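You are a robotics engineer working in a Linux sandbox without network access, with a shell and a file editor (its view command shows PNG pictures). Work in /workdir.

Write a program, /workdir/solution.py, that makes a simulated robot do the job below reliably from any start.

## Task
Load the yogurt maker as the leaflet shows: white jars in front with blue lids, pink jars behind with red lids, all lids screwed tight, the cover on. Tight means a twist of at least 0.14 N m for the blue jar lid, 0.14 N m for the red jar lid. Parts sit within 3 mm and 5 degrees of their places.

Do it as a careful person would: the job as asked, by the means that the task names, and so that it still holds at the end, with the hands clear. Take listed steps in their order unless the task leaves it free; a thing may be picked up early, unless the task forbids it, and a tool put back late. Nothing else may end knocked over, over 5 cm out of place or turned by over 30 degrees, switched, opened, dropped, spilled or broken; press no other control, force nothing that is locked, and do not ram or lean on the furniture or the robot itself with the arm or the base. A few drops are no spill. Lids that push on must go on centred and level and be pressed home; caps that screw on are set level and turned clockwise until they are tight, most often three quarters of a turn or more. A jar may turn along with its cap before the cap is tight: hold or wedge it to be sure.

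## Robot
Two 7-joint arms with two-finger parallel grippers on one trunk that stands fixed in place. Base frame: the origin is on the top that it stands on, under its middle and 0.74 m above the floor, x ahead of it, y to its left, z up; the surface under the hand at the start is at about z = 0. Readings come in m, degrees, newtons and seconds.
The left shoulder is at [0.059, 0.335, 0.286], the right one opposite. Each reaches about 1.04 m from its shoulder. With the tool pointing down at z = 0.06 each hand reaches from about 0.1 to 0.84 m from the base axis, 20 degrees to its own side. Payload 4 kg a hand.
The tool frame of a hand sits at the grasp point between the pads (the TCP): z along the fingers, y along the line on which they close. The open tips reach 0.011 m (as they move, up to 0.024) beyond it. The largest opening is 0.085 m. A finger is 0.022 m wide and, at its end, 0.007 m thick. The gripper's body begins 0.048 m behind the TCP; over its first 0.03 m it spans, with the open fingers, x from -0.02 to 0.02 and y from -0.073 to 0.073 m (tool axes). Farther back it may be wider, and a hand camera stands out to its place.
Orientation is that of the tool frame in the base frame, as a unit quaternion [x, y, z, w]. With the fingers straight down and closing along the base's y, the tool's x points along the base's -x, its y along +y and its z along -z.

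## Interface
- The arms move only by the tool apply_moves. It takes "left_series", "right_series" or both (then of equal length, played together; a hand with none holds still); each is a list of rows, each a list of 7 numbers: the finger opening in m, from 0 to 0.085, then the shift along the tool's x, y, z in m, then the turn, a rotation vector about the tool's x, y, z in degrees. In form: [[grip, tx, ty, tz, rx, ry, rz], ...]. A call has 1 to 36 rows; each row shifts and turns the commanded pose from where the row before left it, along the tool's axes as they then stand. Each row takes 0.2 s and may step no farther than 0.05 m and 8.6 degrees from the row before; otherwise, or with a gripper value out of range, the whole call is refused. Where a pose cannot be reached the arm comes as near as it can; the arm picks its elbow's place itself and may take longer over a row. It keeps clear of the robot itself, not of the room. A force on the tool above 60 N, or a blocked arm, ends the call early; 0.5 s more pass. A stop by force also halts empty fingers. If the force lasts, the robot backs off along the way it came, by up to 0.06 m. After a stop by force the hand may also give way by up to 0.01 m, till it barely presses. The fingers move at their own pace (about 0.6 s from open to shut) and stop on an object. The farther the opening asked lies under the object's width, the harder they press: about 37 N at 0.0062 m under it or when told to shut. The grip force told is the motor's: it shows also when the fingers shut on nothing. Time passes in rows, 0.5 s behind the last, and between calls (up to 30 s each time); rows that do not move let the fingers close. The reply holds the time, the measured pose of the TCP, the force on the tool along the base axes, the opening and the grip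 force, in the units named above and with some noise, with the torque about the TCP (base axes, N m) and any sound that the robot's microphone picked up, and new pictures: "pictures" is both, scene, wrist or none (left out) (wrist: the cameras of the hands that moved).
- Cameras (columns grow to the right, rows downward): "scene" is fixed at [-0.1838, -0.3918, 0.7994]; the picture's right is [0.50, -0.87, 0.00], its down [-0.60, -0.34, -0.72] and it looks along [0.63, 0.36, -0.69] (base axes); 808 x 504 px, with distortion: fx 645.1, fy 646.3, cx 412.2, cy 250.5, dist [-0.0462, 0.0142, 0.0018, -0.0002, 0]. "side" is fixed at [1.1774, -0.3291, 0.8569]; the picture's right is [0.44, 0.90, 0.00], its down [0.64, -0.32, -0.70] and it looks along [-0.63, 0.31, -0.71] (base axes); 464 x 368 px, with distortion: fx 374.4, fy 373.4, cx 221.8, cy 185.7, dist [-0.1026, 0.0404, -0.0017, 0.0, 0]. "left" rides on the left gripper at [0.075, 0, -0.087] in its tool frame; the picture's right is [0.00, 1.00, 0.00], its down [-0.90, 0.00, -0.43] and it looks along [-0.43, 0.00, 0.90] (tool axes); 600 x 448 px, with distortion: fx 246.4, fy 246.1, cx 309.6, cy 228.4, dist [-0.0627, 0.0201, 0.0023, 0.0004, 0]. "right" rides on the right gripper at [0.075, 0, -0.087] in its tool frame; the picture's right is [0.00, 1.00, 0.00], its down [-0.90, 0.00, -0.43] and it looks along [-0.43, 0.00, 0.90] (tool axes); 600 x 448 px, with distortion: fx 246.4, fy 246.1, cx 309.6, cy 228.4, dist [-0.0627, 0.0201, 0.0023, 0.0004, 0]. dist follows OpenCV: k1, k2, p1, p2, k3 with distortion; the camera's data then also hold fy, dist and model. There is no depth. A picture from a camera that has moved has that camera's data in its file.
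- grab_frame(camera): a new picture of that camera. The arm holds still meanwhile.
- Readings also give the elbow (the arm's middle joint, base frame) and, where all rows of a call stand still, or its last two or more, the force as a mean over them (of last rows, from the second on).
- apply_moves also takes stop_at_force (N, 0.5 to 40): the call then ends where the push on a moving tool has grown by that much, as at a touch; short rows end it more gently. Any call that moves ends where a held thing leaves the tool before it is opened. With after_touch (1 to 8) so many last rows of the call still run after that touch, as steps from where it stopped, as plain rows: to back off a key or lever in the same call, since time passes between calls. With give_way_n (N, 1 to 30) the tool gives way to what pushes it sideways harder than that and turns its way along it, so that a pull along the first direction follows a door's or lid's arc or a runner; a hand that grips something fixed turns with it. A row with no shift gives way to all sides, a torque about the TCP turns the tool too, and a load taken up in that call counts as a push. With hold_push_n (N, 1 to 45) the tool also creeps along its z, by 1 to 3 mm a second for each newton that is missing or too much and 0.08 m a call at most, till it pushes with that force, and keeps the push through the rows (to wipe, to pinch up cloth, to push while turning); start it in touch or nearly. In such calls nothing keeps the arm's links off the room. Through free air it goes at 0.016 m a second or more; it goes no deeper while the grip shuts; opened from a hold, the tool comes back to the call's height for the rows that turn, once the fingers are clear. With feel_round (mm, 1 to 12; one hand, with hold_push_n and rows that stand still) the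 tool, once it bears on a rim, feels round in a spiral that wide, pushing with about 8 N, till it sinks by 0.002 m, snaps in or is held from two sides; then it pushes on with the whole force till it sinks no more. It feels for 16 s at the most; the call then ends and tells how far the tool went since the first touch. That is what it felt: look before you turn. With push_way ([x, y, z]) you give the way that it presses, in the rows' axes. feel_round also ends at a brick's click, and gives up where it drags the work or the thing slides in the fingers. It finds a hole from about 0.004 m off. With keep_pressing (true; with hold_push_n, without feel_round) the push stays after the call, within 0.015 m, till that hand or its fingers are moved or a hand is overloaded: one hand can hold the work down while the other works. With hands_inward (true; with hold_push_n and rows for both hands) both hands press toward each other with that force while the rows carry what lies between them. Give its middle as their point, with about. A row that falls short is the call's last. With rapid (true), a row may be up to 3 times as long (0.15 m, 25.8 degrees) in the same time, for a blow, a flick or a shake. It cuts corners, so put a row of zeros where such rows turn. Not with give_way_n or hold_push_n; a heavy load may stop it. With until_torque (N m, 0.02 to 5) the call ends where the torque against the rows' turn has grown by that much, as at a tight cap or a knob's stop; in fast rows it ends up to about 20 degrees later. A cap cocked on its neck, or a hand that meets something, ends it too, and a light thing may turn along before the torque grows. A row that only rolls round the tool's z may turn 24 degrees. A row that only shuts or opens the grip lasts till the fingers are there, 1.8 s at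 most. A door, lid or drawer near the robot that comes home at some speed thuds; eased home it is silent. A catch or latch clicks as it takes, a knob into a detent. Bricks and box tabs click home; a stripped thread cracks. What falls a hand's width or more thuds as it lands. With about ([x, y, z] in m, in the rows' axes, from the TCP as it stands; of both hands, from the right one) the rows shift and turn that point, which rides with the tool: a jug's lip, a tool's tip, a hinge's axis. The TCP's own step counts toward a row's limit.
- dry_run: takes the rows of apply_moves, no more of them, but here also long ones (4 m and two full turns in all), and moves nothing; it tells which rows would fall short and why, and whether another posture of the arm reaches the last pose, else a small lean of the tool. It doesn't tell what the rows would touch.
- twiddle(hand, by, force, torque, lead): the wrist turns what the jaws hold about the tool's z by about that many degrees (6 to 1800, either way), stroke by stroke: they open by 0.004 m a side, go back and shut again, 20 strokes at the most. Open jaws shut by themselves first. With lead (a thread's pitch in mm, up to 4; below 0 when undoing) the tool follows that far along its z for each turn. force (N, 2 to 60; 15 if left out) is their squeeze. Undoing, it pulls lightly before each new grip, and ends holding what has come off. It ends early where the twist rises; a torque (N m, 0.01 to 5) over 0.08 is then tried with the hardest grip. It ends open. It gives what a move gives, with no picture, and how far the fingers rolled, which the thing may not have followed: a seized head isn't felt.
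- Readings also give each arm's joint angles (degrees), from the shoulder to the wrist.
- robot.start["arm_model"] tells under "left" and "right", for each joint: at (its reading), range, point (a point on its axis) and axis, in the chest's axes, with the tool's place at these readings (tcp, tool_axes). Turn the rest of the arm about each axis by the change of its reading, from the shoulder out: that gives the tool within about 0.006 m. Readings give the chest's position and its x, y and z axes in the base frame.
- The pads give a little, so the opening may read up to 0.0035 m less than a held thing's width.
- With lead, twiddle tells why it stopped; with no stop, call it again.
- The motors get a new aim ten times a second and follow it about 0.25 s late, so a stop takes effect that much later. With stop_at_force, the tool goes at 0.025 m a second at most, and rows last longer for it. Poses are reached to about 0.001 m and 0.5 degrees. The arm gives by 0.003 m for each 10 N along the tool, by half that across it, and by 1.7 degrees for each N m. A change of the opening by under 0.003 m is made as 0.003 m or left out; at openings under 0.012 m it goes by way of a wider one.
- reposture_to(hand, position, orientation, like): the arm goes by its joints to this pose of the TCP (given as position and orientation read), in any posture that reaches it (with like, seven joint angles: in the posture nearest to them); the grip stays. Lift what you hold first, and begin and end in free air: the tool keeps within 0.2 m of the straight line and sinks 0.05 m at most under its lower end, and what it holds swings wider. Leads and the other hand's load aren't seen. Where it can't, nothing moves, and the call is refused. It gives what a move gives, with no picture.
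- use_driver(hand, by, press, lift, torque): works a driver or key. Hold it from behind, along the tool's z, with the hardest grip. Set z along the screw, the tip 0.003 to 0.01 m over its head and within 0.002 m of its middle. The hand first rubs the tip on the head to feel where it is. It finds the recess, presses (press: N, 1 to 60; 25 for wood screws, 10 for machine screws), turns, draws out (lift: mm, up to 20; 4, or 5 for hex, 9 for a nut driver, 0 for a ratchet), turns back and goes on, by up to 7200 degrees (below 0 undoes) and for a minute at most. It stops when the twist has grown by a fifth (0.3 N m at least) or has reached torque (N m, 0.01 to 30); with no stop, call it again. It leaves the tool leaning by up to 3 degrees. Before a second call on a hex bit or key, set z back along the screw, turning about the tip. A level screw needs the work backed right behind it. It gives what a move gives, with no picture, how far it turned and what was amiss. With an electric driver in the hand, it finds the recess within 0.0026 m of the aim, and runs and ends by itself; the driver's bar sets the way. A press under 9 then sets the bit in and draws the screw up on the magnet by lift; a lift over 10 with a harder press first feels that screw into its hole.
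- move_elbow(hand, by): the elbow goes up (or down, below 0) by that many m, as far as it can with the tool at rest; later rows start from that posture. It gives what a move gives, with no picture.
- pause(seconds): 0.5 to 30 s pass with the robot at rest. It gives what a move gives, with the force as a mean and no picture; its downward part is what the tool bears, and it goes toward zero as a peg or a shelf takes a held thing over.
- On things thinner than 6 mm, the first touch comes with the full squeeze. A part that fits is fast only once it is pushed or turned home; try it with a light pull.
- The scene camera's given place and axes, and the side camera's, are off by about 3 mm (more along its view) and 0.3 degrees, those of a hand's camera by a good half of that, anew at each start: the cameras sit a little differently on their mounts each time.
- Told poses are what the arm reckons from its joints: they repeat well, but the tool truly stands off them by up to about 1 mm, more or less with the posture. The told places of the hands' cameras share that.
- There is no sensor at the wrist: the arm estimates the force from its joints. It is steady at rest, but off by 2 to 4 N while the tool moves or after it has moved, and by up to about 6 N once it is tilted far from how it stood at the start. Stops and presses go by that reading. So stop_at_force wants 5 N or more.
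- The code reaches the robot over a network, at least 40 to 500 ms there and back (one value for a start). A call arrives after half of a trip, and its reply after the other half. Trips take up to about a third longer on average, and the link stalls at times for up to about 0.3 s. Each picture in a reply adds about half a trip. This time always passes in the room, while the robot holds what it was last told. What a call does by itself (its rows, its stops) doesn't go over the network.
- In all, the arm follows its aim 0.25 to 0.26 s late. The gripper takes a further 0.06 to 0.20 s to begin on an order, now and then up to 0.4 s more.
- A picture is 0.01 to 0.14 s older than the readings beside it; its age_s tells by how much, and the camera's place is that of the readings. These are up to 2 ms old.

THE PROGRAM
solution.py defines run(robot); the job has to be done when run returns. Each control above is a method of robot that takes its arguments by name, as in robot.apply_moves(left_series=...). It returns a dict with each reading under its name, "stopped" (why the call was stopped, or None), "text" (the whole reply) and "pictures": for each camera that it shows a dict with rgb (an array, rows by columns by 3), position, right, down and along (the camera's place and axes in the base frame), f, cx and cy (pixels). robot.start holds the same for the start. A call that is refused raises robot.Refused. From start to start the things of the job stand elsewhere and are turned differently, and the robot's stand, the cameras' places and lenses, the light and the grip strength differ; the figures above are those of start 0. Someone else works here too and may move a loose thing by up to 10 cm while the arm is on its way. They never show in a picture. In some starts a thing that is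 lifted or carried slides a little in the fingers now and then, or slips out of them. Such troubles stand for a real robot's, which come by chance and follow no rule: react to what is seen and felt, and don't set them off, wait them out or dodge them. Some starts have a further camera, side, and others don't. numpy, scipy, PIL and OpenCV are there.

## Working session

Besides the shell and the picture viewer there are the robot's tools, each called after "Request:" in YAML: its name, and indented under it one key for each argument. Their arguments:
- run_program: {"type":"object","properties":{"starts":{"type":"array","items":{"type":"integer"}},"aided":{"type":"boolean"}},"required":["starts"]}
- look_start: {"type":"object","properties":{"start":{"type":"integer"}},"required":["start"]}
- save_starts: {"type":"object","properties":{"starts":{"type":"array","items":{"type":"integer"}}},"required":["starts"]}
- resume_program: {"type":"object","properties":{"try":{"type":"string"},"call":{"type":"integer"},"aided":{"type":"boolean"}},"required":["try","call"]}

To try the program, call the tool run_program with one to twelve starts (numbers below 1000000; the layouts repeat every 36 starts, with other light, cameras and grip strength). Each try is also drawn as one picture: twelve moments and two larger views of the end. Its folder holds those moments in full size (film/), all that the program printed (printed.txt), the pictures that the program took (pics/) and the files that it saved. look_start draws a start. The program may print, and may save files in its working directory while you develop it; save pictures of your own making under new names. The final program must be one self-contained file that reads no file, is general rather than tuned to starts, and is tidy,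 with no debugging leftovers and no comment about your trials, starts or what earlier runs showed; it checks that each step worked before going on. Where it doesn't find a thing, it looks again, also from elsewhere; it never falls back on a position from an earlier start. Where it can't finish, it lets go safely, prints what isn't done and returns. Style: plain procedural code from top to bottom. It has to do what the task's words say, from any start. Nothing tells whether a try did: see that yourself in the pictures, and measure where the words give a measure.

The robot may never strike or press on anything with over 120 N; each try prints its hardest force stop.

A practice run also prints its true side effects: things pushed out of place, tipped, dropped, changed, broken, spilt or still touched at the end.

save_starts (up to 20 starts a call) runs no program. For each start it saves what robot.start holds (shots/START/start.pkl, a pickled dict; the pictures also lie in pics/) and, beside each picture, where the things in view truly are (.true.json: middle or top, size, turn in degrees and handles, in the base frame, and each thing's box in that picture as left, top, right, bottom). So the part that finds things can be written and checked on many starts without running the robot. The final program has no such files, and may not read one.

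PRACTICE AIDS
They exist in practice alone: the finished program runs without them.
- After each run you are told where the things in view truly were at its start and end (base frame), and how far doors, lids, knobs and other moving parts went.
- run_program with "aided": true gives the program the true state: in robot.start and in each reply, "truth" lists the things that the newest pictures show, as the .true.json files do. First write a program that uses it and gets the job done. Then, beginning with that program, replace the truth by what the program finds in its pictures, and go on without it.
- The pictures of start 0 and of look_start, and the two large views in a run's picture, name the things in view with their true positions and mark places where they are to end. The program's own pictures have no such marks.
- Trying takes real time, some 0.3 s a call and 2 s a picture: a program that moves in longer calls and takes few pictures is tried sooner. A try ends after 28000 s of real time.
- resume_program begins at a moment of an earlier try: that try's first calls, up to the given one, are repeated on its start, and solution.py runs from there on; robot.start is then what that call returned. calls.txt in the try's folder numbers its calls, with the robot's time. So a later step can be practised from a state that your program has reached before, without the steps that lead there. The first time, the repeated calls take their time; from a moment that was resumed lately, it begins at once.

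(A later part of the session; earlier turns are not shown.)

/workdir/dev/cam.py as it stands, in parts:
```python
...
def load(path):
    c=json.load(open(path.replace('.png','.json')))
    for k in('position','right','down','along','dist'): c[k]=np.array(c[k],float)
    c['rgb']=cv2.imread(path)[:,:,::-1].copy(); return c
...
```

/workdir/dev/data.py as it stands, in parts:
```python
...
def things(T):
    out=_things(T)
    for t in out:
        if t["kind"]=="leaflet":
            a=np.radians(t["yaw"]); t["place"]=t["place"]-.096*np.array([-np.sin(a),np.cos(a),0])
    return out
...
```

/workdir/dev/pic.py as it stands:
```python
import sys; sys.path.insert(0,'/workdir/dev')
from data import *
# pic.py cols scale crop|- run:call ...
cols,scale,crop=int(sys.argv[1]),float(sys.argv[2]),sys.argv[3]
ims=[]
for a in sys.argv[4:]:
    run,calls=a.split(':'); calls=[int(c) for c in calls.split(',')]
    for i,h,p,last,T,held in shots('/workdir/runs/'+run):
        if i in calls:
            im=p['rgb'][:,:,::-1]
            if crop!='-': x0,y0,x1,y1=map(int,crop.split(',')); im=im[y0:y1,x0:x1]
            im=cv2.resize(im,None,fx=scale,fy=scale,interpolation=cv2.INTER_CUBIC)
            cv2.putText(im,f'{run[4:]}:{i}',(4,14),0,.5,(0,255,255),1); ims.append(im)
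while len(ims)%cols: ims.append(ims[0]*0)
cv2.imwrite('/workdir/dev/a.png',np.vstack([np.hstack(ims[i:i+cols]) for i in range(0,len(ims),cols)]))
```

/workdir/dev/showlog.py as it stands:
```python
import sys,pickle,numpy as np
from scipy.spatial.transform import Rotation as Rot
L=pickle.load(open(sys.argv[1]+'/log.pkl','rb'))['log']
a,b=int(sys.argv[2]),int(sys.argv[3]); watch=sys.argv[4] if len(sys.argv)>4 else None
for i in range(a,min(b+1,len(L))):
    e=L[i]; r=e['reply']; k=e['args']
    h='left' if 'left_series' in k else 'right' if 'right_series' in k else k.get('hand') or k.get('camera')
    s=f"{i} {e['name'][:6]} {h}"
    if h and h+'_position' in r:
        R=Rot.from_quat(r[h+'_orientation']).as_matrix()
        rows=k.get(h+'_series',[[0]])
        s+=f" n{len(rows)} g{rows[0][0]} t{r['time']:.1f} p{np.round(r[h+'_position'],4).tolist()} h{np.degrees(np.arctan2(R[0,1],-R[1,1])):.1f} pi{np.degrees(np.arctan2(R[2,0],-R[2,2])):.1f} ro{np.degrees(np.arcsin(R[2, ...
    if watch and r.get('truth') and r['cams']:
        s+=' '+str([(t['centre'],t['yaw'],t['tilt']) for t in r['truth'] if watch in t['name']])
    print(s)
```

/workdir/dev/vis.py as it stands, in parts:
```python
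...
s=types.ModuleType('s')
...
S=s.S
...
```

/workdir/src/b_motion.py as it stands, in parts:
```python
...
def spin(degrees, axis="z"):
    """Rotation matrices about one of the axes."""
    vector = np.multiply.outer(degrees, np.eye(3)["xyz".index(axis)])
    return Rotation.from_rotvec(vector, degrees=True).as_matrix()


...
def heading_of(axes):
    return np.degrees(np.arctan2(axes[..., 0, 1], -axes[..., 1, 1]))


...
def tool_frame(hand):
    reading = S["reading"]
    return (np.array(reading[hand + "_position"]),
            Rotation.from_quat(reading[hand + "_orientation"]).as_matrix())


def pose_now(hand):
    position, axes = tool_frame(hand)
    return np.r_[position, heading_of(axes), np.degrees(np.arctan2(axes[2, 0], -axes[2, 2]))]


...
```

View /workdir/dev/a.png

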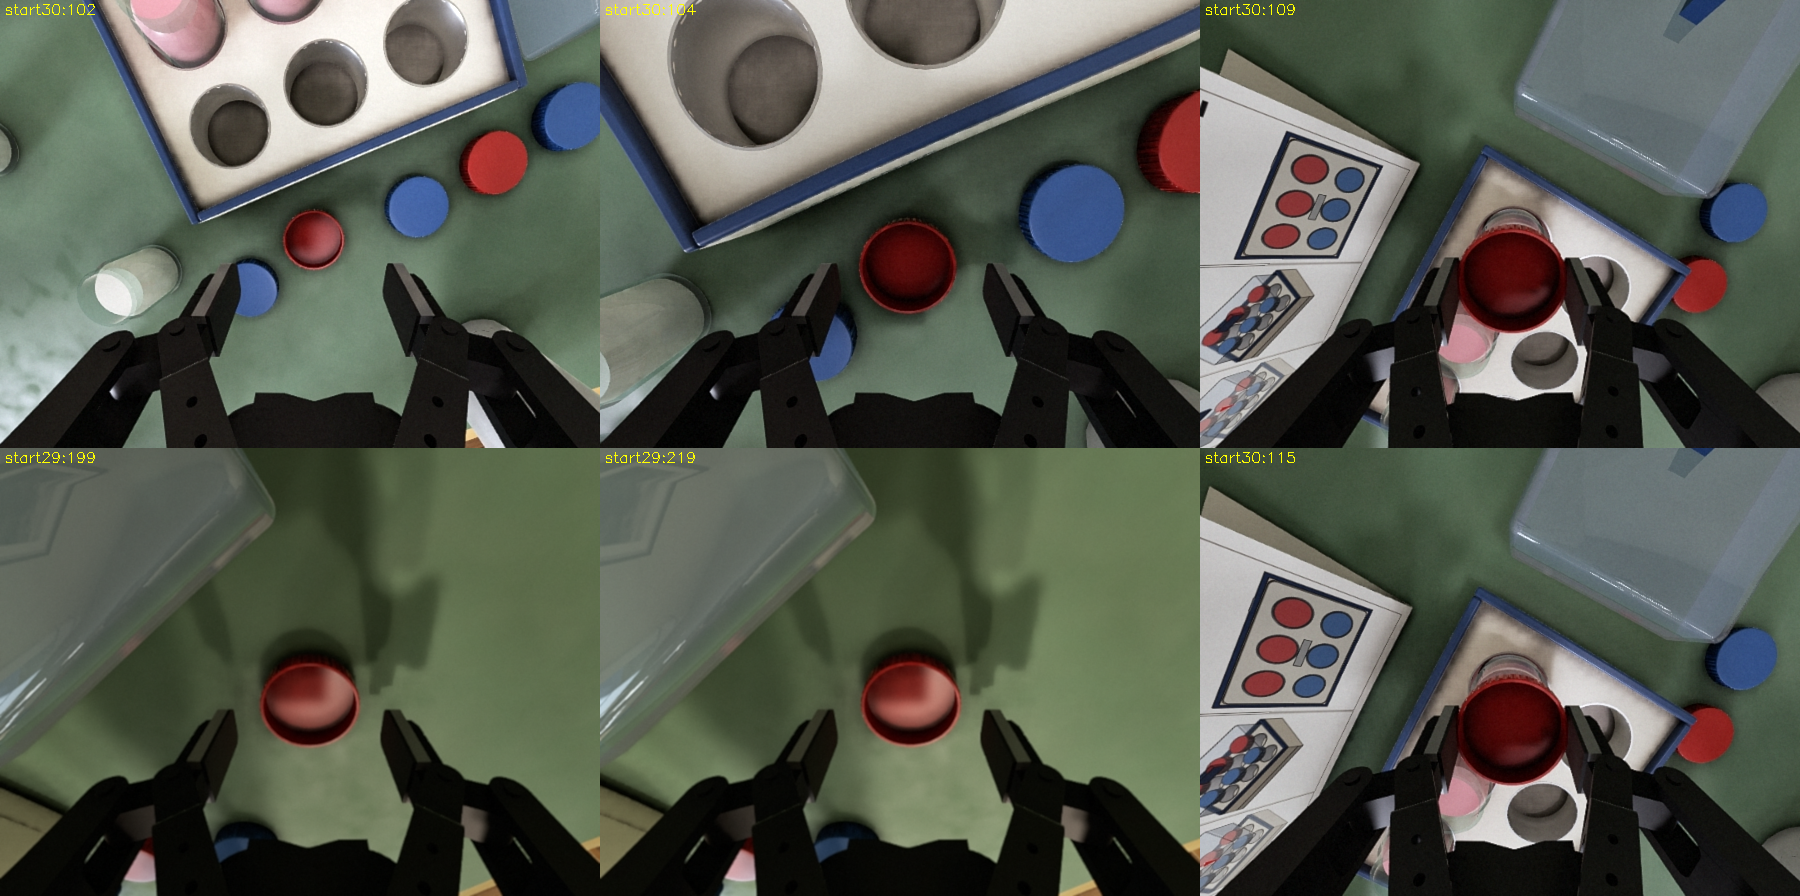

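```bash
cd /workdir; cat dev/data.py; cat dev/t12.py; grep -l "left the" runs/*/calls.txt runs/*/printed.txt 2>/dev/null | head -30; for r in runs/02[014]_*; do echo "== $r"; grep -h "STOP" $r/events.txt 2>/dev/null | cut -c1-150 | head -5; done
```

```text
import json,pickle,glob,os,numpy as np,cv2
KINDS = {"yogurt maker base": "base", "white yogurt jar": "white jar", "pink yogurt jar": "pink jar",
         "blue jar lid": "blue lid", "red jar lid": "red lid", "clear cover": "cover", "yogurt maker leaflet": "leaflet"}
def things(T):
    out=_things(T)
    for t in out:
        if t["kind"]=="leaflet":
            a=np.radians(t["yaw"]); t["place"]=t["place"]-.096*np.array([-np.sin(a),np.cos(a),0])
    return out
def _things(T): return [dict(kind=KINDS[t["name"]], place=np.r_[t["centre"][:2], t["foot_top_z"][0]], yaw=float(t["yaw"]), well=None, tilt=t["tilt"]) for t in T if t["name"] in KINDS]
def shots(run):
    """yield (index, hand, picture dict with rgb, last reading with poses, truth things, held)"""
    D=pickle.load(open(run+'/log.pkl','rb')); last=None
    files={h:sorted(glob.glob(f'{run}/pics/*_{h}.png')) for h in('left','right')}
    for i,e in enumerate(D['log']):
        r=e['reply']
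        if 'left_position' in r: last=r
        for h in('right','left'):
            if h in r['cams'] and files[h]:
                f=files[h].pop(0); assert np.allclose(json.load(open(f[:-3]+'json'))['position'],r['cams'][h]['position'],atol=1e-3)
                yield i,h,dict(r['cams'][h],file=f,rgb=cv2.imread(f)[:,:,::-1].copy()),last,things(r.get('truth') or []),e['held']
def start(run):
    D=pickle.load(open(run+'/log.pkl','rb')); return dict(D['log'][0]['reply'],arm_model=D['arm_model'])
import sys; sys.path.insert(0,'/workdir/dev')
from vis import *
def fitz(views,thing):
    masks=[s.free_mask(v,thing) for v in views]
    for reach in (0.01,0.005,0.003,0.002):
        P,R,M=s.find_edges(views[0],masks[0],thing,reach)
        thing['place']=thing['place']+s.robust_step(R,M,np.array([.002,.002,.005]))
    return np.mean(np.abs(M)<1.5),len(M)
for run in sorted(glob.glob('/workdir/runs/021_*')):
    begin(run); L=pickle.load(open(run+'/log.pkl','rb'))['log']
    for i,h,p,last,T,held in shots(run):
        if not held: continue
        S['mount']=L[i]['mount']; S['reading']=last; S['things']=[dict(t) for t in L[i]['things']]; S['base']=s.found('base')[0]
        pos,ax=s.tool_frame(h); bel=pos+ax@held['offset']
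        th=min(s.found(held['kind']),key=lambda t:np.linalg.norm(t['place']-bel))
        tt=min([t for t in T if t['kind']==held['kind']],key=lambda t:np.linalg.norm(t['place']-bel))
        tb=[t for t in T if t['kind']=='base'][0]; b=[t for t in L[i+1]['things'] if t['kind']=='base'][0]
        w=int(np.argmin(np.linalg.norm(s.to_world(b,np.c_[s.WELLS,np.zeros(6)])[:,:2]-bel[:2],axis=1)))
        ew=s.to_world(b,[*s.WELLS[w],0])-s.to_world(tb,[*s.WELLS[w],0])
        R=s.spin(s.heading_of(ax))
        line=f"{run[-8:]} {i} {h[0]} p{s.pose_now(h)[4]:.0f} {held['kind'][-3:]} tilt{tt['tilt']} held {(bel-tt['place'])@R*1e3} well {ew@R*1e3} dyaw {s.wrap(b['yaw']-tb['yaw']):.1f}"
        if 'lid' in held['kind']:
            v=s.make_view(h,p); S['things']=[th]; q=fitz([v],th)
            jar=min([t for t in T if 'jar' in t['kind']],key=lambda t:np.linalg.norm((t['place']-bel)[:2]))
            line+=f" fit {(th['place']-tt['place'])@R*1e3} q{q[0]:.2f}/{q[1]} jar-in-well {(jar['place']-s.to_world(tb,[*s.WELLS[w],0]))[:2]@R[:2,:2]*1e3}"
        print(line)
runs/010_start0/printed.txt
runs/015_start2/printed.txt
runs/015_start29/printed.txt
runs/015_start35/printed.txt
runs/019_start29/printed.txt
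runs/021_start2/printed.txt
runs/024_start29/printed.txt
runs/024_start30/printed.txt
runs/024_start32/printed.txt
== runs/020_start1
== runs/020_start10
== runs/020_start14
== runs/020_start17
== runs/020_start20
== runs/020_start23
== runs/020_start26
== runs/020_start30
== runs/020_start32
== runs/020_start4
== runs/020_start7
== runs/020_start71
== runs/021_start2
[45 t103] STOP stopped in row 4 (right hand): the held thing left the tool; the commanded pose is now the measured one
== runs/021_start29
== runs/021_start3
[114 t257] STOP stopped in row 1 (left hand): the held thing left the tool; the commanded pose is now the measured one
[120 t268] STOP stopped in row 1 (left hand): the held thing left the tool; the commanded pose is now the measured one
[126 t278] STOP stopped in row 1 (left hand): the held thing left the tool; the commanded pose is now the measured one
[132 t289] STOP stopped in row 1 (left hand): the held thing left the tool; the commanded pose is now the measured one
[138 t300] STOP stopped in row 1 (left hand): the held thing left the tool; the commanded pose is now the measured one
== runs/021_start35
[109 t217] STOP stopped in row 1 (left hand): the held thing left the tool; the commanded pose is now the measured one
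[120 t246] STOP stopped in row 1 (left hand): the held thing left the tool; the commanded pose is now the measured one
[126 t256] STOP stopped in row 1 (left hand): the held thing left the tool; the commanded pose is now the measured one
[132 t265] STOP stopped in row 1 (left hand): the held thing left the tool; the commanded pose is now the measured one
[138 t275] STOP stopped in row 1 (left hand): the held thing left the tool; the commanded pose is now the measured one
== runs/024_start1
== runs/024_start12
== runs/024_start29
[181 t361] STOP stopped in row 4 (right hand): the held thing left the tool; the commanded pose is now the measured one
== runs/024_start30
[88 t182] STOP stopped in row 4 (left hand): the held thing left the tool; the commanded pose is now the measured one
== runs/024_start32
[111 t244] STOP stopped in row 6 (left hand): the held thing left the tool; the commanded pose is now the measured one
== runs/024_start35
```

```bash
cd /workdir; for x in "021_start2 41 47" "024_start29 176 183" "024_start30 83 90" "024_start32 106 113"; do set -- $x; echo "== $1"; python3 dev/showlog.py runs/$1 $2 $3 | cut -c1-170; grep -A6 "held thing left" runs/$1/events.txt | head -8 | cut -c1-150; done; for r in 010_start0 015_start2 015_start29 015_start35 019_start29; do echo == $r; grep -B2 -A1 "left the" runs/$r/printed.txt | cut -c1-160 | head -8; done; cat dev/vis.py
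```

```text
== 021_start2
41 apply_ right n16 g0.076 t98.1 p[0.3857, 0.0314, 0.0941] h52.6 pi-0.2 ro-0.1 F[0.1, -2.7, 0.7] T[0.3, -0.12, 0.13] w0.076 {'stop_at_force': 6} 
42 grab_f right
43 apply_ right n10 g0.076 t101.3 p[0.3862, 0.0321, 0.0554] h52.5 pi0.2 ro0.2 F[-0.2, -1.4, 0.6] T[0.09, -0.21, 0.0] w0.076 {'stop_at_force': 6} 
44 apply_ right n2 g0.0 t102.8 p[0.386, 0.0319, 0.0562] h52.5 pi0.1 ro0.3 F[0.3, -1.2, 0.1] T[0.01, -0.03, -0.04] w0.0529  
45 apply_ right n6 g0.0 t104.2 p[0.3856, 0.032, 0.1224] h52.6 pi0.4 ro-0.3 F[-0.2, 0.7, 0.6] T[-0.31, -0.09, -0.12] w0.0  stopped in row 4 (right hand): the held thing le
46 apply_ right n2 g0.0 t105.4 p[0.3855, 0.0317, 0.1595] h52.6 pi0.4 ro-0.3 F[0.6, -0.2, 0.9] T[-0.07, 0.04, -0.12] w0.0  
47 apply_ right n10 g0.0 t108.1 p[0.3183, -0.2498, 0.4004] h10.0 pi0.2 ro-0.2 F[0.2, -0.5, -0.4] T[0.0, -0.04, -0.08] w0.0  
[45 t103] STOP stopped in row 4 (right hand): the held thing left the tool; the commanded pose is now the measured one
[46 t105] PICK False pink jar right 52 0 0.0
[58 t122] search 6 []
[60 t135] confirm pink jar True q0.70 [0.3887 0.0295 0.    ] err [-1.3 -0.5  0. ]
[62 t140] confirm pink jar True q0.95 [0.3887 0.0298 0.    ] err [-1.3 -0.2  0. ]
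[65 t147] PICK True pink jar right 52 0 0.0533
[68 t152] confirm base True q0.76 [ 0.4942 -0.1667  0.    ] err [-0.8  0.3  0. ] yaw -0.1
== 024_start29
176 grab_f right
177 apply_ right n5 g0.074 t355.8 p[0.1353, -0.53, 0.0262] h-67.6 pi-30.1 ro0.2 F[-2.2, 2.0, -1.6] T[-0.02, -0.29, 0.02] w0.0744 {'stop_at_force': 6} 
178 apply_ right n2 g0.0 t357.3 p[0.1353, -0.53, 0.0264] h-67.6 pi-30.1 ro0.2 F[-2.2, 1.8, -1.5] T[-0.01, -0.29, 0.01] w0.0547  
179 apply_ right n6 g0.0 t359.1 p[0.1346, -0.5296, 0.1314] h-67.5 pi-30.0 ro-0.3 F[-1.6, 1.0, -2.1] T[0.05, -0.16, -0.11] w0.0547  
180 repost right n1 g0 t361.0 p[0.1348, -0.5301, 0.1319] h-67.5 pi-30.0 ro-0.3 F[-2.6, 0.9, -0.3] T[-0.07, -0.31, -0.15] w0.0547  
181 apply_ right n17 g0.0 t362.4 p[0.2021, -0.5163, 0.1309] h-43.6 pi-30.4 ro0.6 F[-2.1, 1.9, -1.5] T[-0.21, -0.21, -0.05] w0.0  stopped in row 4 (right hand): the held t
182 apply_ right n11 g0.0 t365.2 p[0.3193, -0.2499, 0.4005] h9.8 pi0.3 ro0.3 F[-0.5, -0.1, -1.1] T[0.09, -0.19, -0.04] w0.0  
183 grab_f right
[181 t361] STOP stopped in row 4 (right hand): the held thing left the tool; the commanded pose is now the measured one
[181 t361] TEXT heard: thud
[181 t362] no travel right [  0.384  -0.218   0.13   51.316 -30.   ]
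[181 t362] PUT False red lid 4 off [-183.  -291.9] yaw 47.6
[194 t380] search 6 []
[197 t392] confirm red lid True q0.68 [ 0.2034 -0.5715  0.    ] err [-0.6  1.5  0. ] TILT 180
[199 t397] confirm red lid False q0.38 [ 0.203  -0.5717  0.    ] err [-0.6  1.5  0. ] TILT 180
== 024_start30
83 apply_ left n22 g0.074 t175.3 p[0.2313, -0.2192, 0.0456] h-44.9 pi15.3 ro-0.2 F[-0.7, -1.2, -0.1] T[0.09, 0.0, 0.21] w0.0745 {'stop_at_force': 6} 
84 grab_f left
85 apply_ left n5 g0.074 t177.9 p[0.2302, -0.2195, 0.0268] h-44.9 pi14.9 ro-0.1 F[-0.9, -2.6, -0.6] T[0.26, -0.1, 0.21] w0.0745 {'stop_at_force': 6} 
86 apply_ left n2 g0.0 t179.8 p[0.2294, -0.2197, 0.0261] h-45.0 pi14.9 ro0.0 F[0.1, -2.0, 0.8] T[0.25, 0.13, 0.01] w0.0545  
87 apply_ left n6 g0.0 t181.6 p[0.2293, -0.2195, 0.1306] h-45.0 pi15.0 ro-0.0 F[0.3, -0.1, -2.2] T[-0.1, 0.12, -0.02] w0.0545  
88 apply_ left n9 g0.0 t183.3 p[0.3045, -0.2755, 0.1314] h-51.2 pi15.0 ro-0.1 F[0.7, -0.2, -0.3] T[0.03, 0.25, 0.04] w0.0  stopped in row 4 (left hand): the held thing le
89 apply_ left n12 g0.0 t186.7 p[0.3003, 0.0809, 0.4] h-45.2 pi0.2 ro0.2 F[0.8, -0.5, -0.5] T[0.0, 0.24, 0.01] w0.0  
90 grab_f left
[88 t182] STOP stopped in row 4 (left hand): the held thing left the tool; the commanded pose is now the measured one
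[88 t183] no travel left [  0.437  -0.342   0.13  -59.674  15.   ]
[88 t183] PUT False red lid 5 off [-132.3   66.8] yaw 38.5
[100 t198] search 6 []
[102 t210] confirm red lid True q0.88 [ 0.252  -0.2179  0.    ] 
[104 t216] confirm red lid True q0.62 [ 0.2524 -0.2175  0.    ] 
[107 t222] PICK True red lid left 338 15 0.0548
== 024_start32
106 grab_f left
107 apply_ left n22 g0.074 t238.7 p[0.2467, -0.2856, 0.0439] h-82.5 pi0.2 ro0.0 F[0.8, 0.9, -1.7] T[-0.13, 0.01, 0.14] w0.0744 {'stop_at_force': 6} 
108 grab_f left
109 apply_ left n6 g0.074 t241.5 p[0.2468, -0.2853, 0.0239] h-82.3 pi0.2 ro0.0 F[-0.1, 1.8, -0.5] T[-0.36, -0.06, 0.05] w0.0744 {'stop_at_force': 6} 
110 apply_ left n2 g0.0 t244.4 p[0.2469, -0.2852, 0.0249] h-82.3 pi-0.0 ro0.3 F[0.8, 1.0, -0.1] T[-0.13, 0.01, -0.04] w0.0548  
111 apply_ left n6 g0.0 t246.5 p[0.2466, -0.2852, 0.1172] h-82.3 pi0.1 ro-0.2 F[0.7, 1.6, -1.6] T[-0.29, 0.25, -0.08] w0.0  stopped in row 6 (left hand): the held thing l
112 apply_ left n1 g0.0 t247.6 p[0.2463, -0.2848, 0.1274] h-82.3 pi0.1 ro-0.2 F[-0.1, 2.3, 0.1] T[-0.36, 0.04, -0.02] w0.0  
113 apply_ left n12 g0.0 t251.0 p[0.3, 0.0802, 0.4008] h-44.9 pi0.3 ro0.1 F[0.8, 0.7, -2.5] T[-0.23, 0.27, -0.06] w0.0  
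[111 t244] STOP stopped in row 6 (left hand): the held thing left the tool; the commanded pose is now the measured one
[112 t248] PICK False red lid left 278 0 0.0
[124 t265] search 6 []
[127 t281] confirm red lid True q1.00 [ 0.2019 -0.2906  0.    ] err [-1.1  0.4  0. ]
[129 t287] confirm red lid True q0.81 [ 0.2026 -0.291   0.    ] err [-0.4 -0.   0. ]
[132 t293] PICK True red lid left 8 -15 0.0544
[135 t299] confirm base True q0.68 [ 0.3636 -0.0987  0.    ] err [-1.4  1.3  0. ] yaw -0.1
== 010_start0
     pink yogurt jar [0.399, 0.092, 0.051] -135.0 0 [0.018, 0.084]
     red jar lid [0.399, 0.092, 0.079] 136.0 0 [0.072, 0.086]
up t 221.0 p [0.4007 0.0934 0.0994] z [0.002 0.009] yaw -152.2 F [-1.3, -3.6, 11.4] T [-0.02, 0.08, 0.01] g 0.0441 6.3 q7 -44.2 stop stopped in row 3 (right han
   avg F [-1.9 -2.9 13.4] T [-0.058 -0.023 -0.079] sd [0.019 0.012 0.008] Tz [-0.08, -0.07, -0.08, -0.08, -0.08, -0.1, -0.07, -0.08, -0.08, -0.08, -0.07, -0.08]
== 015_start2
   put: foot 0.0776 True [1.0, -1.6, 2.2]
   screw right cost 0.9 [ 0.578 -0.187  0.123 15.275  0.   ]
      [109] STOP stopped in row 2 (right hand): the held thing left the tool; the commanded pose is now the measured one
   stroke touch 0.0769 pressed 0.0716 turned 300 twist 0.080 [-7.0, -3.7, 29.5] [0.02, 0.65, -0.02] 0.04 None [21.2, 41.8, 10.2, 83.8, -8.2, 54.8, -143.6] [0.32
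      truth: red lid [ 0.578 -0.187  0.077] -> [ 0.579 -0.186  0.074] tilt 0 t None
      lid [ 0.579 -0.186  0.074] 5.0 jar [(array([ 0.579, -0.186,  0.018]), -63.0)]
      [116] STOP stopped in row 2 (right hand): the held thing left the tool; the commanded pose is now the measured one
   stroke touch 0.0735 pressed 0.0698 turned 209 twist 0.170 [-2.9, -4.2, 28.3] [-0.23, 0.32, 0.05] 0.0403 None [6.7, 43.4, -14.8, 82.5, 12.4, 55.5, -68.8] [0.3
== 015_start29
   put: foot 0.0768 True [1.5, 0.9, 2.1]
   screw right cost 2.2 [ 0.382 -0.298  0.123  6.675  0.   ]
      [105] STOP stopped in row 2 (right hand): the held thing left the tool; the commanded pose is now the measured one
   stroke touch 0.0770 pressed 0.0725 turned 300 twist 0.160 [-6.1, -0.8, 26.0] [0.25, 0.1, 0.04] 0.0365 None [7.2, 20.5, 2.4, 125.5, -1.9, 33.8, -146.7] [0.206
      truth: red lid [ 0.382 -0.298  0.077] -> [ 0.383 -0.297  0.074] tilt 0 t None
      lid [ 0.383 -0.297  0.074] -75.0 jar [(array([ 0.383, -0.297,  0.018]), -114.0)]
      [111] STOP stopped in row 2 (right hand): the held thing left the tool; the commanded pose is now the measured one
   stroke touch 0.0734 pressed 0.0705 turned 210 twist 0.080 [-3.8, -2.4, 30.0] [0.14, -0.05, -0.03] 0.0384 None [-26.0, 27.1, -41.9, 124.8, 30.5, 37.7, -90.8] 
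== 015_start35
   put: foot 0.0768 True [0.5, 1.2, -0.6]
   screw left cost 1.1 [  0.694   0.064   0.123 -23.17    0.   ]
      [105] STOP stopped in row 2 (left hand): the held thing left the tool; the commanded pose is now the measured one
   stroke touch 0.0772 pressed 0.0724 turned 300 twist 0.140 [-10.5, 5.2, 30.0] [0.15, 0.2, -0.05] 0.036 None [22.3, 64.0, -1.5, 35.5, 1.5, 80.5, 149.7] [0.4121
      truth: red lid [0.694 0.063 0.077] -> [0.695 0.063 0.074] tilt 0 t None
      lid [0.695 0.063 0.074] 48.0 jar [(array([0.695, 0.063, 0.018]), 32.0)]
      [111] STOP stopped in row 2 (left hand): the held thing left the tool; the commanded pose is now the measured one
   stroke touch 0.0736 pressed 0.0712 turned 210 twist 0.140 [-5.9, -3.8, 32.0] [-0.11, 0.57, 0.04] 0.0344 None [25.9, 63.5, 10.7, 36.9, -10.7, 79.0, 64.1] [0.4
== 019_start29
stopped in row 4 (right hand): the held thing left the tool; the commanded pose is now the measured one time: 487.3
left_position: [0.3979, 0.3106, 0.4995]
--
chest position: [0.0, 0.0001, 0.2858]
chest axes: [[1.0, 0.0, 0.0001], [0.0, 1.0, 0.0], [-0.0001, 0.0, 1.0]]
stopped in row 4 (right hand): the held thing left the tool; the commanded pose is now the measured one
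import sys; sys.path.insert(0,'/workdir/dev')
from data import *
import types,time
s=types.ModuleType('s')
exec(compile(''.join(open('/workdir/src/'+f).read() for f in ['a_head.py','b_motion.py','c_see.py']+[f for f in ['c_survey.py'] if os.path.exists('/workdir/src/'+f)]),'all','exec'),s.__dict__)
S=s.S
np.set_printoptions(precision=2,suppress=True,linewidth=200)
def begin(run):
    st=start(run); S.clear()
    S.update(reading=st,things=[],held=None,leaflet=None,base=None,arms={h:s.read_arm(st,h) for h in s.HANDS},mount={h:np.zeros(6) for h in s.HANDS},opening={h:.085 for h in s.HANDS})
    return things(st['truth'])
def views(run,upto=999):
    out=[]
    for n,(i,h,p,last,T,held) in enumerate(shots(run)):
        if n>=upto: break
        S['reading']=last; v=s.make_view(h,p); v.update(i=i,T=T,held=held,last=last); out.append(v)
    return out
def draw(v,things,reach=.002,scale=2,crop=None):
    im=cv2.resize(v['rgb'],None,fx=scale,fy=scale,interpolation=cv2.INTER_CUBIC)
    for t in things:
        P,R,M=s.find_edges(v,s.free_mask(v,t),t,reach)
        for uv,m in zip(s.project(v,P),M):
            cv2.circle(im,tuple(np.int32(np.rint((uv+.5)*scale-.5)).tolist()),1,(255,0,255) if np.isnan(m) else (0,255,0) if abs(m)<1.5 else (255,255,0),-1)
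    if crop: im=im[crop[1]*scale:crop[3]*scale,crop[0]*scale:crop[2]*scale]
    return im.copy()
def sheet(ims,cols,out='/workdir/dev/a.png'):
    ims=list(ims)
    while len(ims)%cols: ims.append(ims[0]*0)
    cv2.imwrite(out,np.vstack([np.hstack(ims[i:i+cols]) for i in range(0,len(ims),cols)])[:,:,::-1])
```

```bash
cd /workdir; cat > dev/slides.py <<'E'
import sys; sys.path.insert(0,'/workdir/dev')
from vis import *
for run in sorted(sum([glob.glob('/workdir/runs/'+a+'*') for a in sys.argv[1:]],[])):
    D=pickle.load(open(run+'/log.pkl','rb')); L=D['log']; last=None
    for i,e in enumerate(L):
        r=e['reply']
        if 'left_position' in r: last=r
        held=e['held']
        if not (held and r['cams'] and r.get('truth')): continue
        h=list(r['cams'])[0]; S['reading']=last
        pos,ax=s.tool_frame(h); bel=pos+ax@held['offset']
        c=[t for t in things(r['truth']) if t['kind']==held['kind']]
        if not c: continue
        tt=min(c,key=lambda t:np.linalg.norm(t['place']-bel))
        d=(tt['place']-bel)@s.spin(s.heading_of(ax))*1e3
        if np.abs(d).max()>2.2 or 2<tt['tilt']<178: print(run[-11:],i,h[0],'p%.0f'%s.pose_now(h)[4],held['kind'],'tilt',tt['tilt'],d)
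E
python3 dev/slides.py 021 024 | awk '{k=$1 $5 $6; c[k]++; if(c[k]<=3) print}'
```

```text
021_start29 48 l p16 pink jar tilt 1 [-0.7   0.77 -6.84]
024_start12 460 r p-0 blue lid tilt 0 [-0.64  0.82 -5.4 ]
024_start12 466 r p0 blue lid tilt 1 [-0.94  0.13 -5.21]
024_start29 61 l p0 pink jar tilt 0 [ 0.79 -0.14 -2.6 ]
024_start30 115 l p15 red lid tilt 179 [-0.8  -0.13  2.71]
024_start30 295 l p15 red lid tilt 179 [-2.29 -0.09 -1.38]
024_start30 338 l p15 red lid tilt 179 [-2.14 -0.01  3.  ]
024_start32 135 l p-15 red lid tilt 4 [ 0.34  0.26 -1.39]
024_start32 641 r p0 cover tilt 0 [ 1.29 -0.22 -3.4 ]
024_start35 514 l p45 cover tilt 0 [ 2.46  0.23 -0.2 ]
024_start35 520 l p46 cover tilt 1 [ 0.94  1.48 -6.19]
024_start35 558 l p45 cover tilt 1 [ 1.71  0.56 -3.81]
```

```bash
cd /workdir; for r in 32 35 1 12; do echo "== $r"; grep " turn " runs/024_start$r/events.txt | awk '{ if($6==16 && p!=16) printf "\n"; p=$6; printf "%s/%s:%s ", $5,$6,substr($8,4)}'; echo; done; cat src/probe2.py; python3 - <<'E'
import json,glob
n=set()
for f in glob.glob('/workdir/shots/*/pics/*.true.json')+glob.glob('/workdir/shots/*/*.true.json'):
    d=json.load(open(f)); d=d['things'] if isinstance(d,dict) and 'things' in d else d
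    for t in d: n.add(t['name'] if isinstance(t,dict) else t)
print(n)
E
```

```text
== 32

240/16:769 240/16:740 45/29:724 45/29:723 45/29:722 45/29:723 45/29:722 45/29:721 45/29:721 45/29:722 45/29:723 45/29:722 
240/16:771 240/16:742 45/29:723 45/29:721 45/29:719 45/29:722 45/29:721 45/29:721 45/29:721 45/29:721 45/29:720 45/29:720 
240/16:769 240/16:743 45/29:721 45/29:726 45/29:720 45/29:720 45/29:720 45/29:719 45/29:721 45/29:721 45/29:720 45/29:722 
240/16:771 240/16:746 45/29:722 45/29:719 45/29:721 45/29:721 
240/16:771 240/16:745 45/29:720 45/29:721 45/29:721 45/29:720 45/29:720 45/29:723 45/29:721 45/29:721 45/29:720 
240/16:768 240/16:743 45/29:724 45/29:721 45/29:720 45/29:720 
== 35

240/16:767 240/16:743 45/29:718 45/29:718 45/29:719 45/29:720 45/29:718 
240/16:773 240/16:748 45/29:723 45/29:723 45/29:724 45/29:722 45/29:723 45/29:723 45/29:723 45/29:723 
240/16:774 240/16:746 45/29:726 45/29:721 45/29:722 45/29:722 
240/16:768 240/16:743 45/29:719 45/29:717 45/29:719 
240/16:769 240/16:743 45/29:718 45/29:718 45/29:717 45/29:717 45/29:718 45/29:717 45/29:718 45/29:718 45/29:719 45/29:719 
240/16:774 240/16:745 45/29:725 45/29:721 45/29:723 
== 1

240/16:773 240/16:744 45/29:720 45/29:717 45/29:718 
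240/16:772 240/16:744 45/29:721 45/29:720 45/29:720 45/29:720 45/29:720 45/29:721 45/29:720 45/29:722 45/29:719 45/29:720 
240/16:769 240/16:744 45/29:722 45/29:721 45/29:720 45/29:720 45/29:721 45/29:722 45/29:721 45/29:720 45/29:722 45/29:729 
240/16:772 240/16:744 45/29:719 45/29:719 45/29:720 45/29:719 45/29:720 45/29:720 45/29:719 45/29:720 45/29:721 45/29:720 
240/16:771 240/16:744 45/29:722 45/29:722 45/29:722 45/29:722 45/29:721 45/29:722 45/29:721 45/29:721 45/29:722 45/29:721 
240/16:773 240/16:741 45/29:722 45/29:720 45/29:720 
== 12

240/16:771 240/16:748 45/29:722 45/29:721 45/29:724 45/29:723 45/29:721 45/29:722 45/29:721 45/29:722 45/29:721 45/29:722 
240/16:770 240/16:743 45/29:720 45/29:718 45/29:720 45/29:721 45/29:720 45/29:720 45/29:719 45/29:719 45/29:719 45/29:719 
240/16:768 240/16:744 45/29:719 45/29:721 45/29:718 
240/16:774 240/16:745 45/29:722 45/29:721 45/29:721 45/29:722 45/29:723 45/29:724 45/29:723 45/29:721 45/29:722 45/29:723 


def run(robot):
    S.clear()
    S.update(robot=robot, reading=robot.start, things=[], held=None, working=None,
             opening={hand: 0.036 for hand in HANDS}, lag={hand: np.zeros(6) for hand in HANDS})
    hand = min(HANDS, key=lambda h: robot.start[h + "_position"][2])
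    middle = pose_now(hand); middle[4] = 0; middle[3] += 22.5; middle[:2] = 0.6563, 0.0155
    def jar():
        T = robot.grab_frame(camera=hand)["truth"]
        return [min([t for t in T if t["name"].endswith(n)], key=lambda t: np.hypot(*(middle[:2] - t["centre"][:2])))["yaw"] for n in ("jar", "lid")]
    for opening, push, until in VARIANTS:
        set_opening(hand, opening)
        a = jar(); out = []
        for k in range(8 if until else 14):
            straight(hand, middle + [0, 0, 0, 15, 0])
            lower(hand, middle + [0, 0, -0.03 if push else -0.01, 15, 0])
            z = pose_now(hand)[2]; pre = S["reading"][hand + "_torque"][2]
            opt = dict(hold_push_n=push) if push else {}
            if until: opt["until_torque"] = until
            done = play(hand, np.vstack([np.zeros((4, 6)), np.tile([0, 0, 0, 0, 0, 5], (6, 1))]), **opt); r = S["reading"]
            out.append([pre, r[hand + "_torque"][2], r[hand + "_wrist_force"][2], r[hand + "_grip_width"] * 1e3, np.linalg.norm(pose_now(hand)[:2] - middle[:2]) * 1e3, not done, middle[3] + 15 - pose_now(hand)[3]])
            rise_to(hand, middle[2])
        b = jar(); out = np.array(out)
        print(opening, push, until, [(x - y + 90) % 360 - 90 for x, y in zip(a, b)], "pre,post,Fz,w,side,stop,turn", np.round(out.mean(0), 2).tolist(), "sd", np.round(out.std(0)[[0, 1, 3]], 2))


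VARIANTS = [(0.0, 0, 0), (0.0, 44, 0), (0.014, 44, 0), (0.018, 40, 0), (0.014, 36, 0), (0.014, 0, 0.14), (0.014, 0, 0.22), (0.014, 42, 0.22), (0.014, 42, 0.32), (0.014, 42, 0.45), (0.036, 29, 0.22), (0.036, 29, 0.32)]
{'clear cover', 'yogurt maker leaflet', 'yogurt maker base', 'pink yogurt jar', 'red jar lid', 'blue jar lid', 'white yogurt jar'}
```

```bash
cd /workdir; cat dev/threads.py; ls runs/024_start32; python3 dev/threads.py runs/024_start32 2>&1 | tail -12 | cut -c1-200
```

```text
import sys,pickle,numpy as np
for run in sys.argv[1:]:
    L=pickle.load(open(run+'/log.pkl','rb'))['log']
    hist={}
    for i,e in enumerate(L):
        r=e['reply']
        if not r['cams'] or not r.get('truth'): continue
        T=r['truth']; base=[t for t in T if 'base' in t['name']]
        for l in T:
            if 'lid' in l['name'] and 0.07<l['foot_top_z'][0]<0.08:
                j=[t for t in T if t['name'].endswith('jar') and np.hypot(*(np.array(t['centre'])-l['centre'])[:2])<.006]
                if not j or not base: continue
                a=np.radians(base[0]['yaw']); d=np.array(l['centre'][:2])-base[0]['centre'][:2]
                key=(round((d[0]*np.cos(a)+d[1]*np.sin(a))/.076),int(np.sign(-d[0]*np.sin(a)+d[1]*np.cos(a))))
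                hist.setdefault(key,[]).append((i,(j[0]['yaw']-l['yaw'])%360,l['foot_top_z'][0]))
    for k,h in hist.items():
        out=[]
        for i,a,z in h:
            d=(a-h[0][1]+20)%360-20
            if z<.0732 and d<200: d+=360
            if not out or out[-1]!=(d,z): out.append((d,z))
        print(run[5:],k,out)
calls.txt
events.txt
film
film.png
log.pkl
pics
printed.txt
solution.py
024_start32 (1, 1) [(0.0, 0.077), (435.0, 0.072)]
024_start32 (0, 1) [(0.0, 0.077), (450.0, 0.072)]
024_start32 (-1, 1) [(0.0, 0.077), (451.0, 0.072)]
024_start32 (1, -1) [(0.0, 0.077), (451.0, 0.072)]
024_start32 (0, -1) [(0.0, 0.077), (449.0, 0.072)]
024_start32 (-1, -1) [(0.0, 0.077), (439.0, 0.072)]
```

```bash
cd /workdir; for r in 32 35 1; do echo "== $r"; n=$(grep -n "confirm cover" runs/024_start$r/events.txt | head -1 | cut -d: -f1); tail -n +$n runs/024_start$r/events.txt | head -22 | cut -c1-150; done
```

```text
== 32
[634 t1401] confirm cover True q0.86 [ 0.3941 -0.4399  0.    ] err [1.1 1.1 0. ] yaw 0.3
[636 t1406] confirm cover True q0.81 [ 0.3943 -0.4396  0.    ] err [1.3 1.4 0. ] yaw 0.2
[639 t1414] PICK True cover right 273 0 0.0139
[641 t1419] confirm base True q0.48 [ 0.3659 -0.0996  0.    ] err [-0.1  0.4  0. ] yaw -0.1
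[643 t1425] lower False foot 0.0529 0.0139 [0.1, 0.7, -3.1]
[644 t1426] lower False foot 0.0532 0.0139 [-1.1, 2.1, -2.3]
[645 t1441] FEEL cover foot 0.0483 [': [0.002, -0.0015, -0.0045]'] ): it sank and bears again, or is held from two sides; the com
[648 t1444] confirm cover True q0.68 [ 0.3672 -0.0993  0.046 ] err [ 0.2 -0.3  0. ] yaw -0.1
[648 t1444] PUT True cover None off [1.3 0.3] yaw 0.0
== 35
[507 t972] confirm cover True q0.85 [0.9262 0.0762 0.    ] err [-1.8  1.2  0. ] yaw 0.0
[509 t977] confirm cover True q0.72 [0.9249 0.0764 0.    ] err [-3.1  1.4  0. ] yaw -0.5
[512 t982] PICK True cover left 3 45 0.014
[514 t985] confirm base True q0.61 [0.6137 0.0993 0.    ] err [-2.3  1.3  0. ] yaw -0.2
[516 t989] lower False foot 0.0572 0.014 [-0.8, 1.0, -1.3]
[517 t990] lower False foot 0.0565 0.014 [-0.6, -1.3, -0.8]
[518 t1008] FEEL cover foot 0.0537 ['h: [0.0001, 0.0038, -0.002]'] 
[519 t1009] not felt to rest foot 0.1022
[520 t1009] confirm base True q0.64 [0.6139 0.0998 0.    ] err [-2.1  1.8  0. ] yaw -0.2
[522 t1013] lower False foot 0.0555 0.014 [-0.6, 1.6, -1.1]
[523 t1014] lower False foot 0.0557 0.014 [-2.2, 2.0, -0.1]
[524 t1022] FEEL cover foot 0.0498 [' [0.0016, -0.0015, -0.0053]'] : it sank and bears again, or is held from two sides; the comm
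[525 t1023] not felt to rest foot 0.1041
[525 t1023] PUT False cover None off [ 0.1 -2.7] yaw -0.1
[529 t1036] lower False foot 0.0034 0.014 [-1.4, 0.3, -0.5]
[530 t1037] lower False foot 0.0034 0.014 [-0.7, 0.9, 0.2]
[548 t1062] search 6 []
[550 t1071] confirm cover True q0.85 [0.9255 0.0768 0.    ] err [-1.5  0.8  0. ] yaw -1.2
[552 t1076] confirm cover True q0.61 [0.9256 0.077  0.    ] err [-1.4  1.   0. ] yaw -1.7
[555 t1082] PICK True cover left 3 45 0.014
[558 t1088] confirm base True q0.64 [0.6145 0.0997 0.    ] err [-1.5  1.7  0. ] yaw -0.3
[560 t1092] lower False foot 0.0555 0.014 [-1.3, 1.2, -2.3]
== 1
[578 t1151] confirm cover True q0.85 [0.8856 0.0788 0.    ] err [-2.4 -1.2  0. ] yaw 1.0
[580 t1157] confirm cover True q0.74 [0.8857 0.0795 0.    ] err [-2.3 -0.5  0. ] yaw 0.8
[583 t1162] PICK True cover left 357 45 0.014
[585 t1166] confirm base False q0.43 [0.5377 0.0817 0.    ] err [-0.9  0.4  0. ] yaw 0.6
[585 t1166] PUT False cover None off [-0.2 -0.3] yaw -0.2
[586 t1170] no travel left [8.77000e-01 8.00000e-02 1.88000e-01 3.57752e+02 4.50000e+01]
[586 t1170] no travel left [8.77000e-01 8.00000e-02 1.88000e-01 3.57752e+02 4.50000e+01]
[587 t1175] lower False foot 0.0502 0.014 [-2.5, 4.7, -2.2]
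```

```bash
cd /workdir; python3 dev/pic.py 3 1 - 024_start32:641,646 024_start35:514,520 024_start1:$(grep -A4 "PICK True cover" runs/024_start1/events.txt | grep "confirm base" | head -1 | sed 's/\[\([0-9]*\) .*/\1/')
```

```text
(no output)
```

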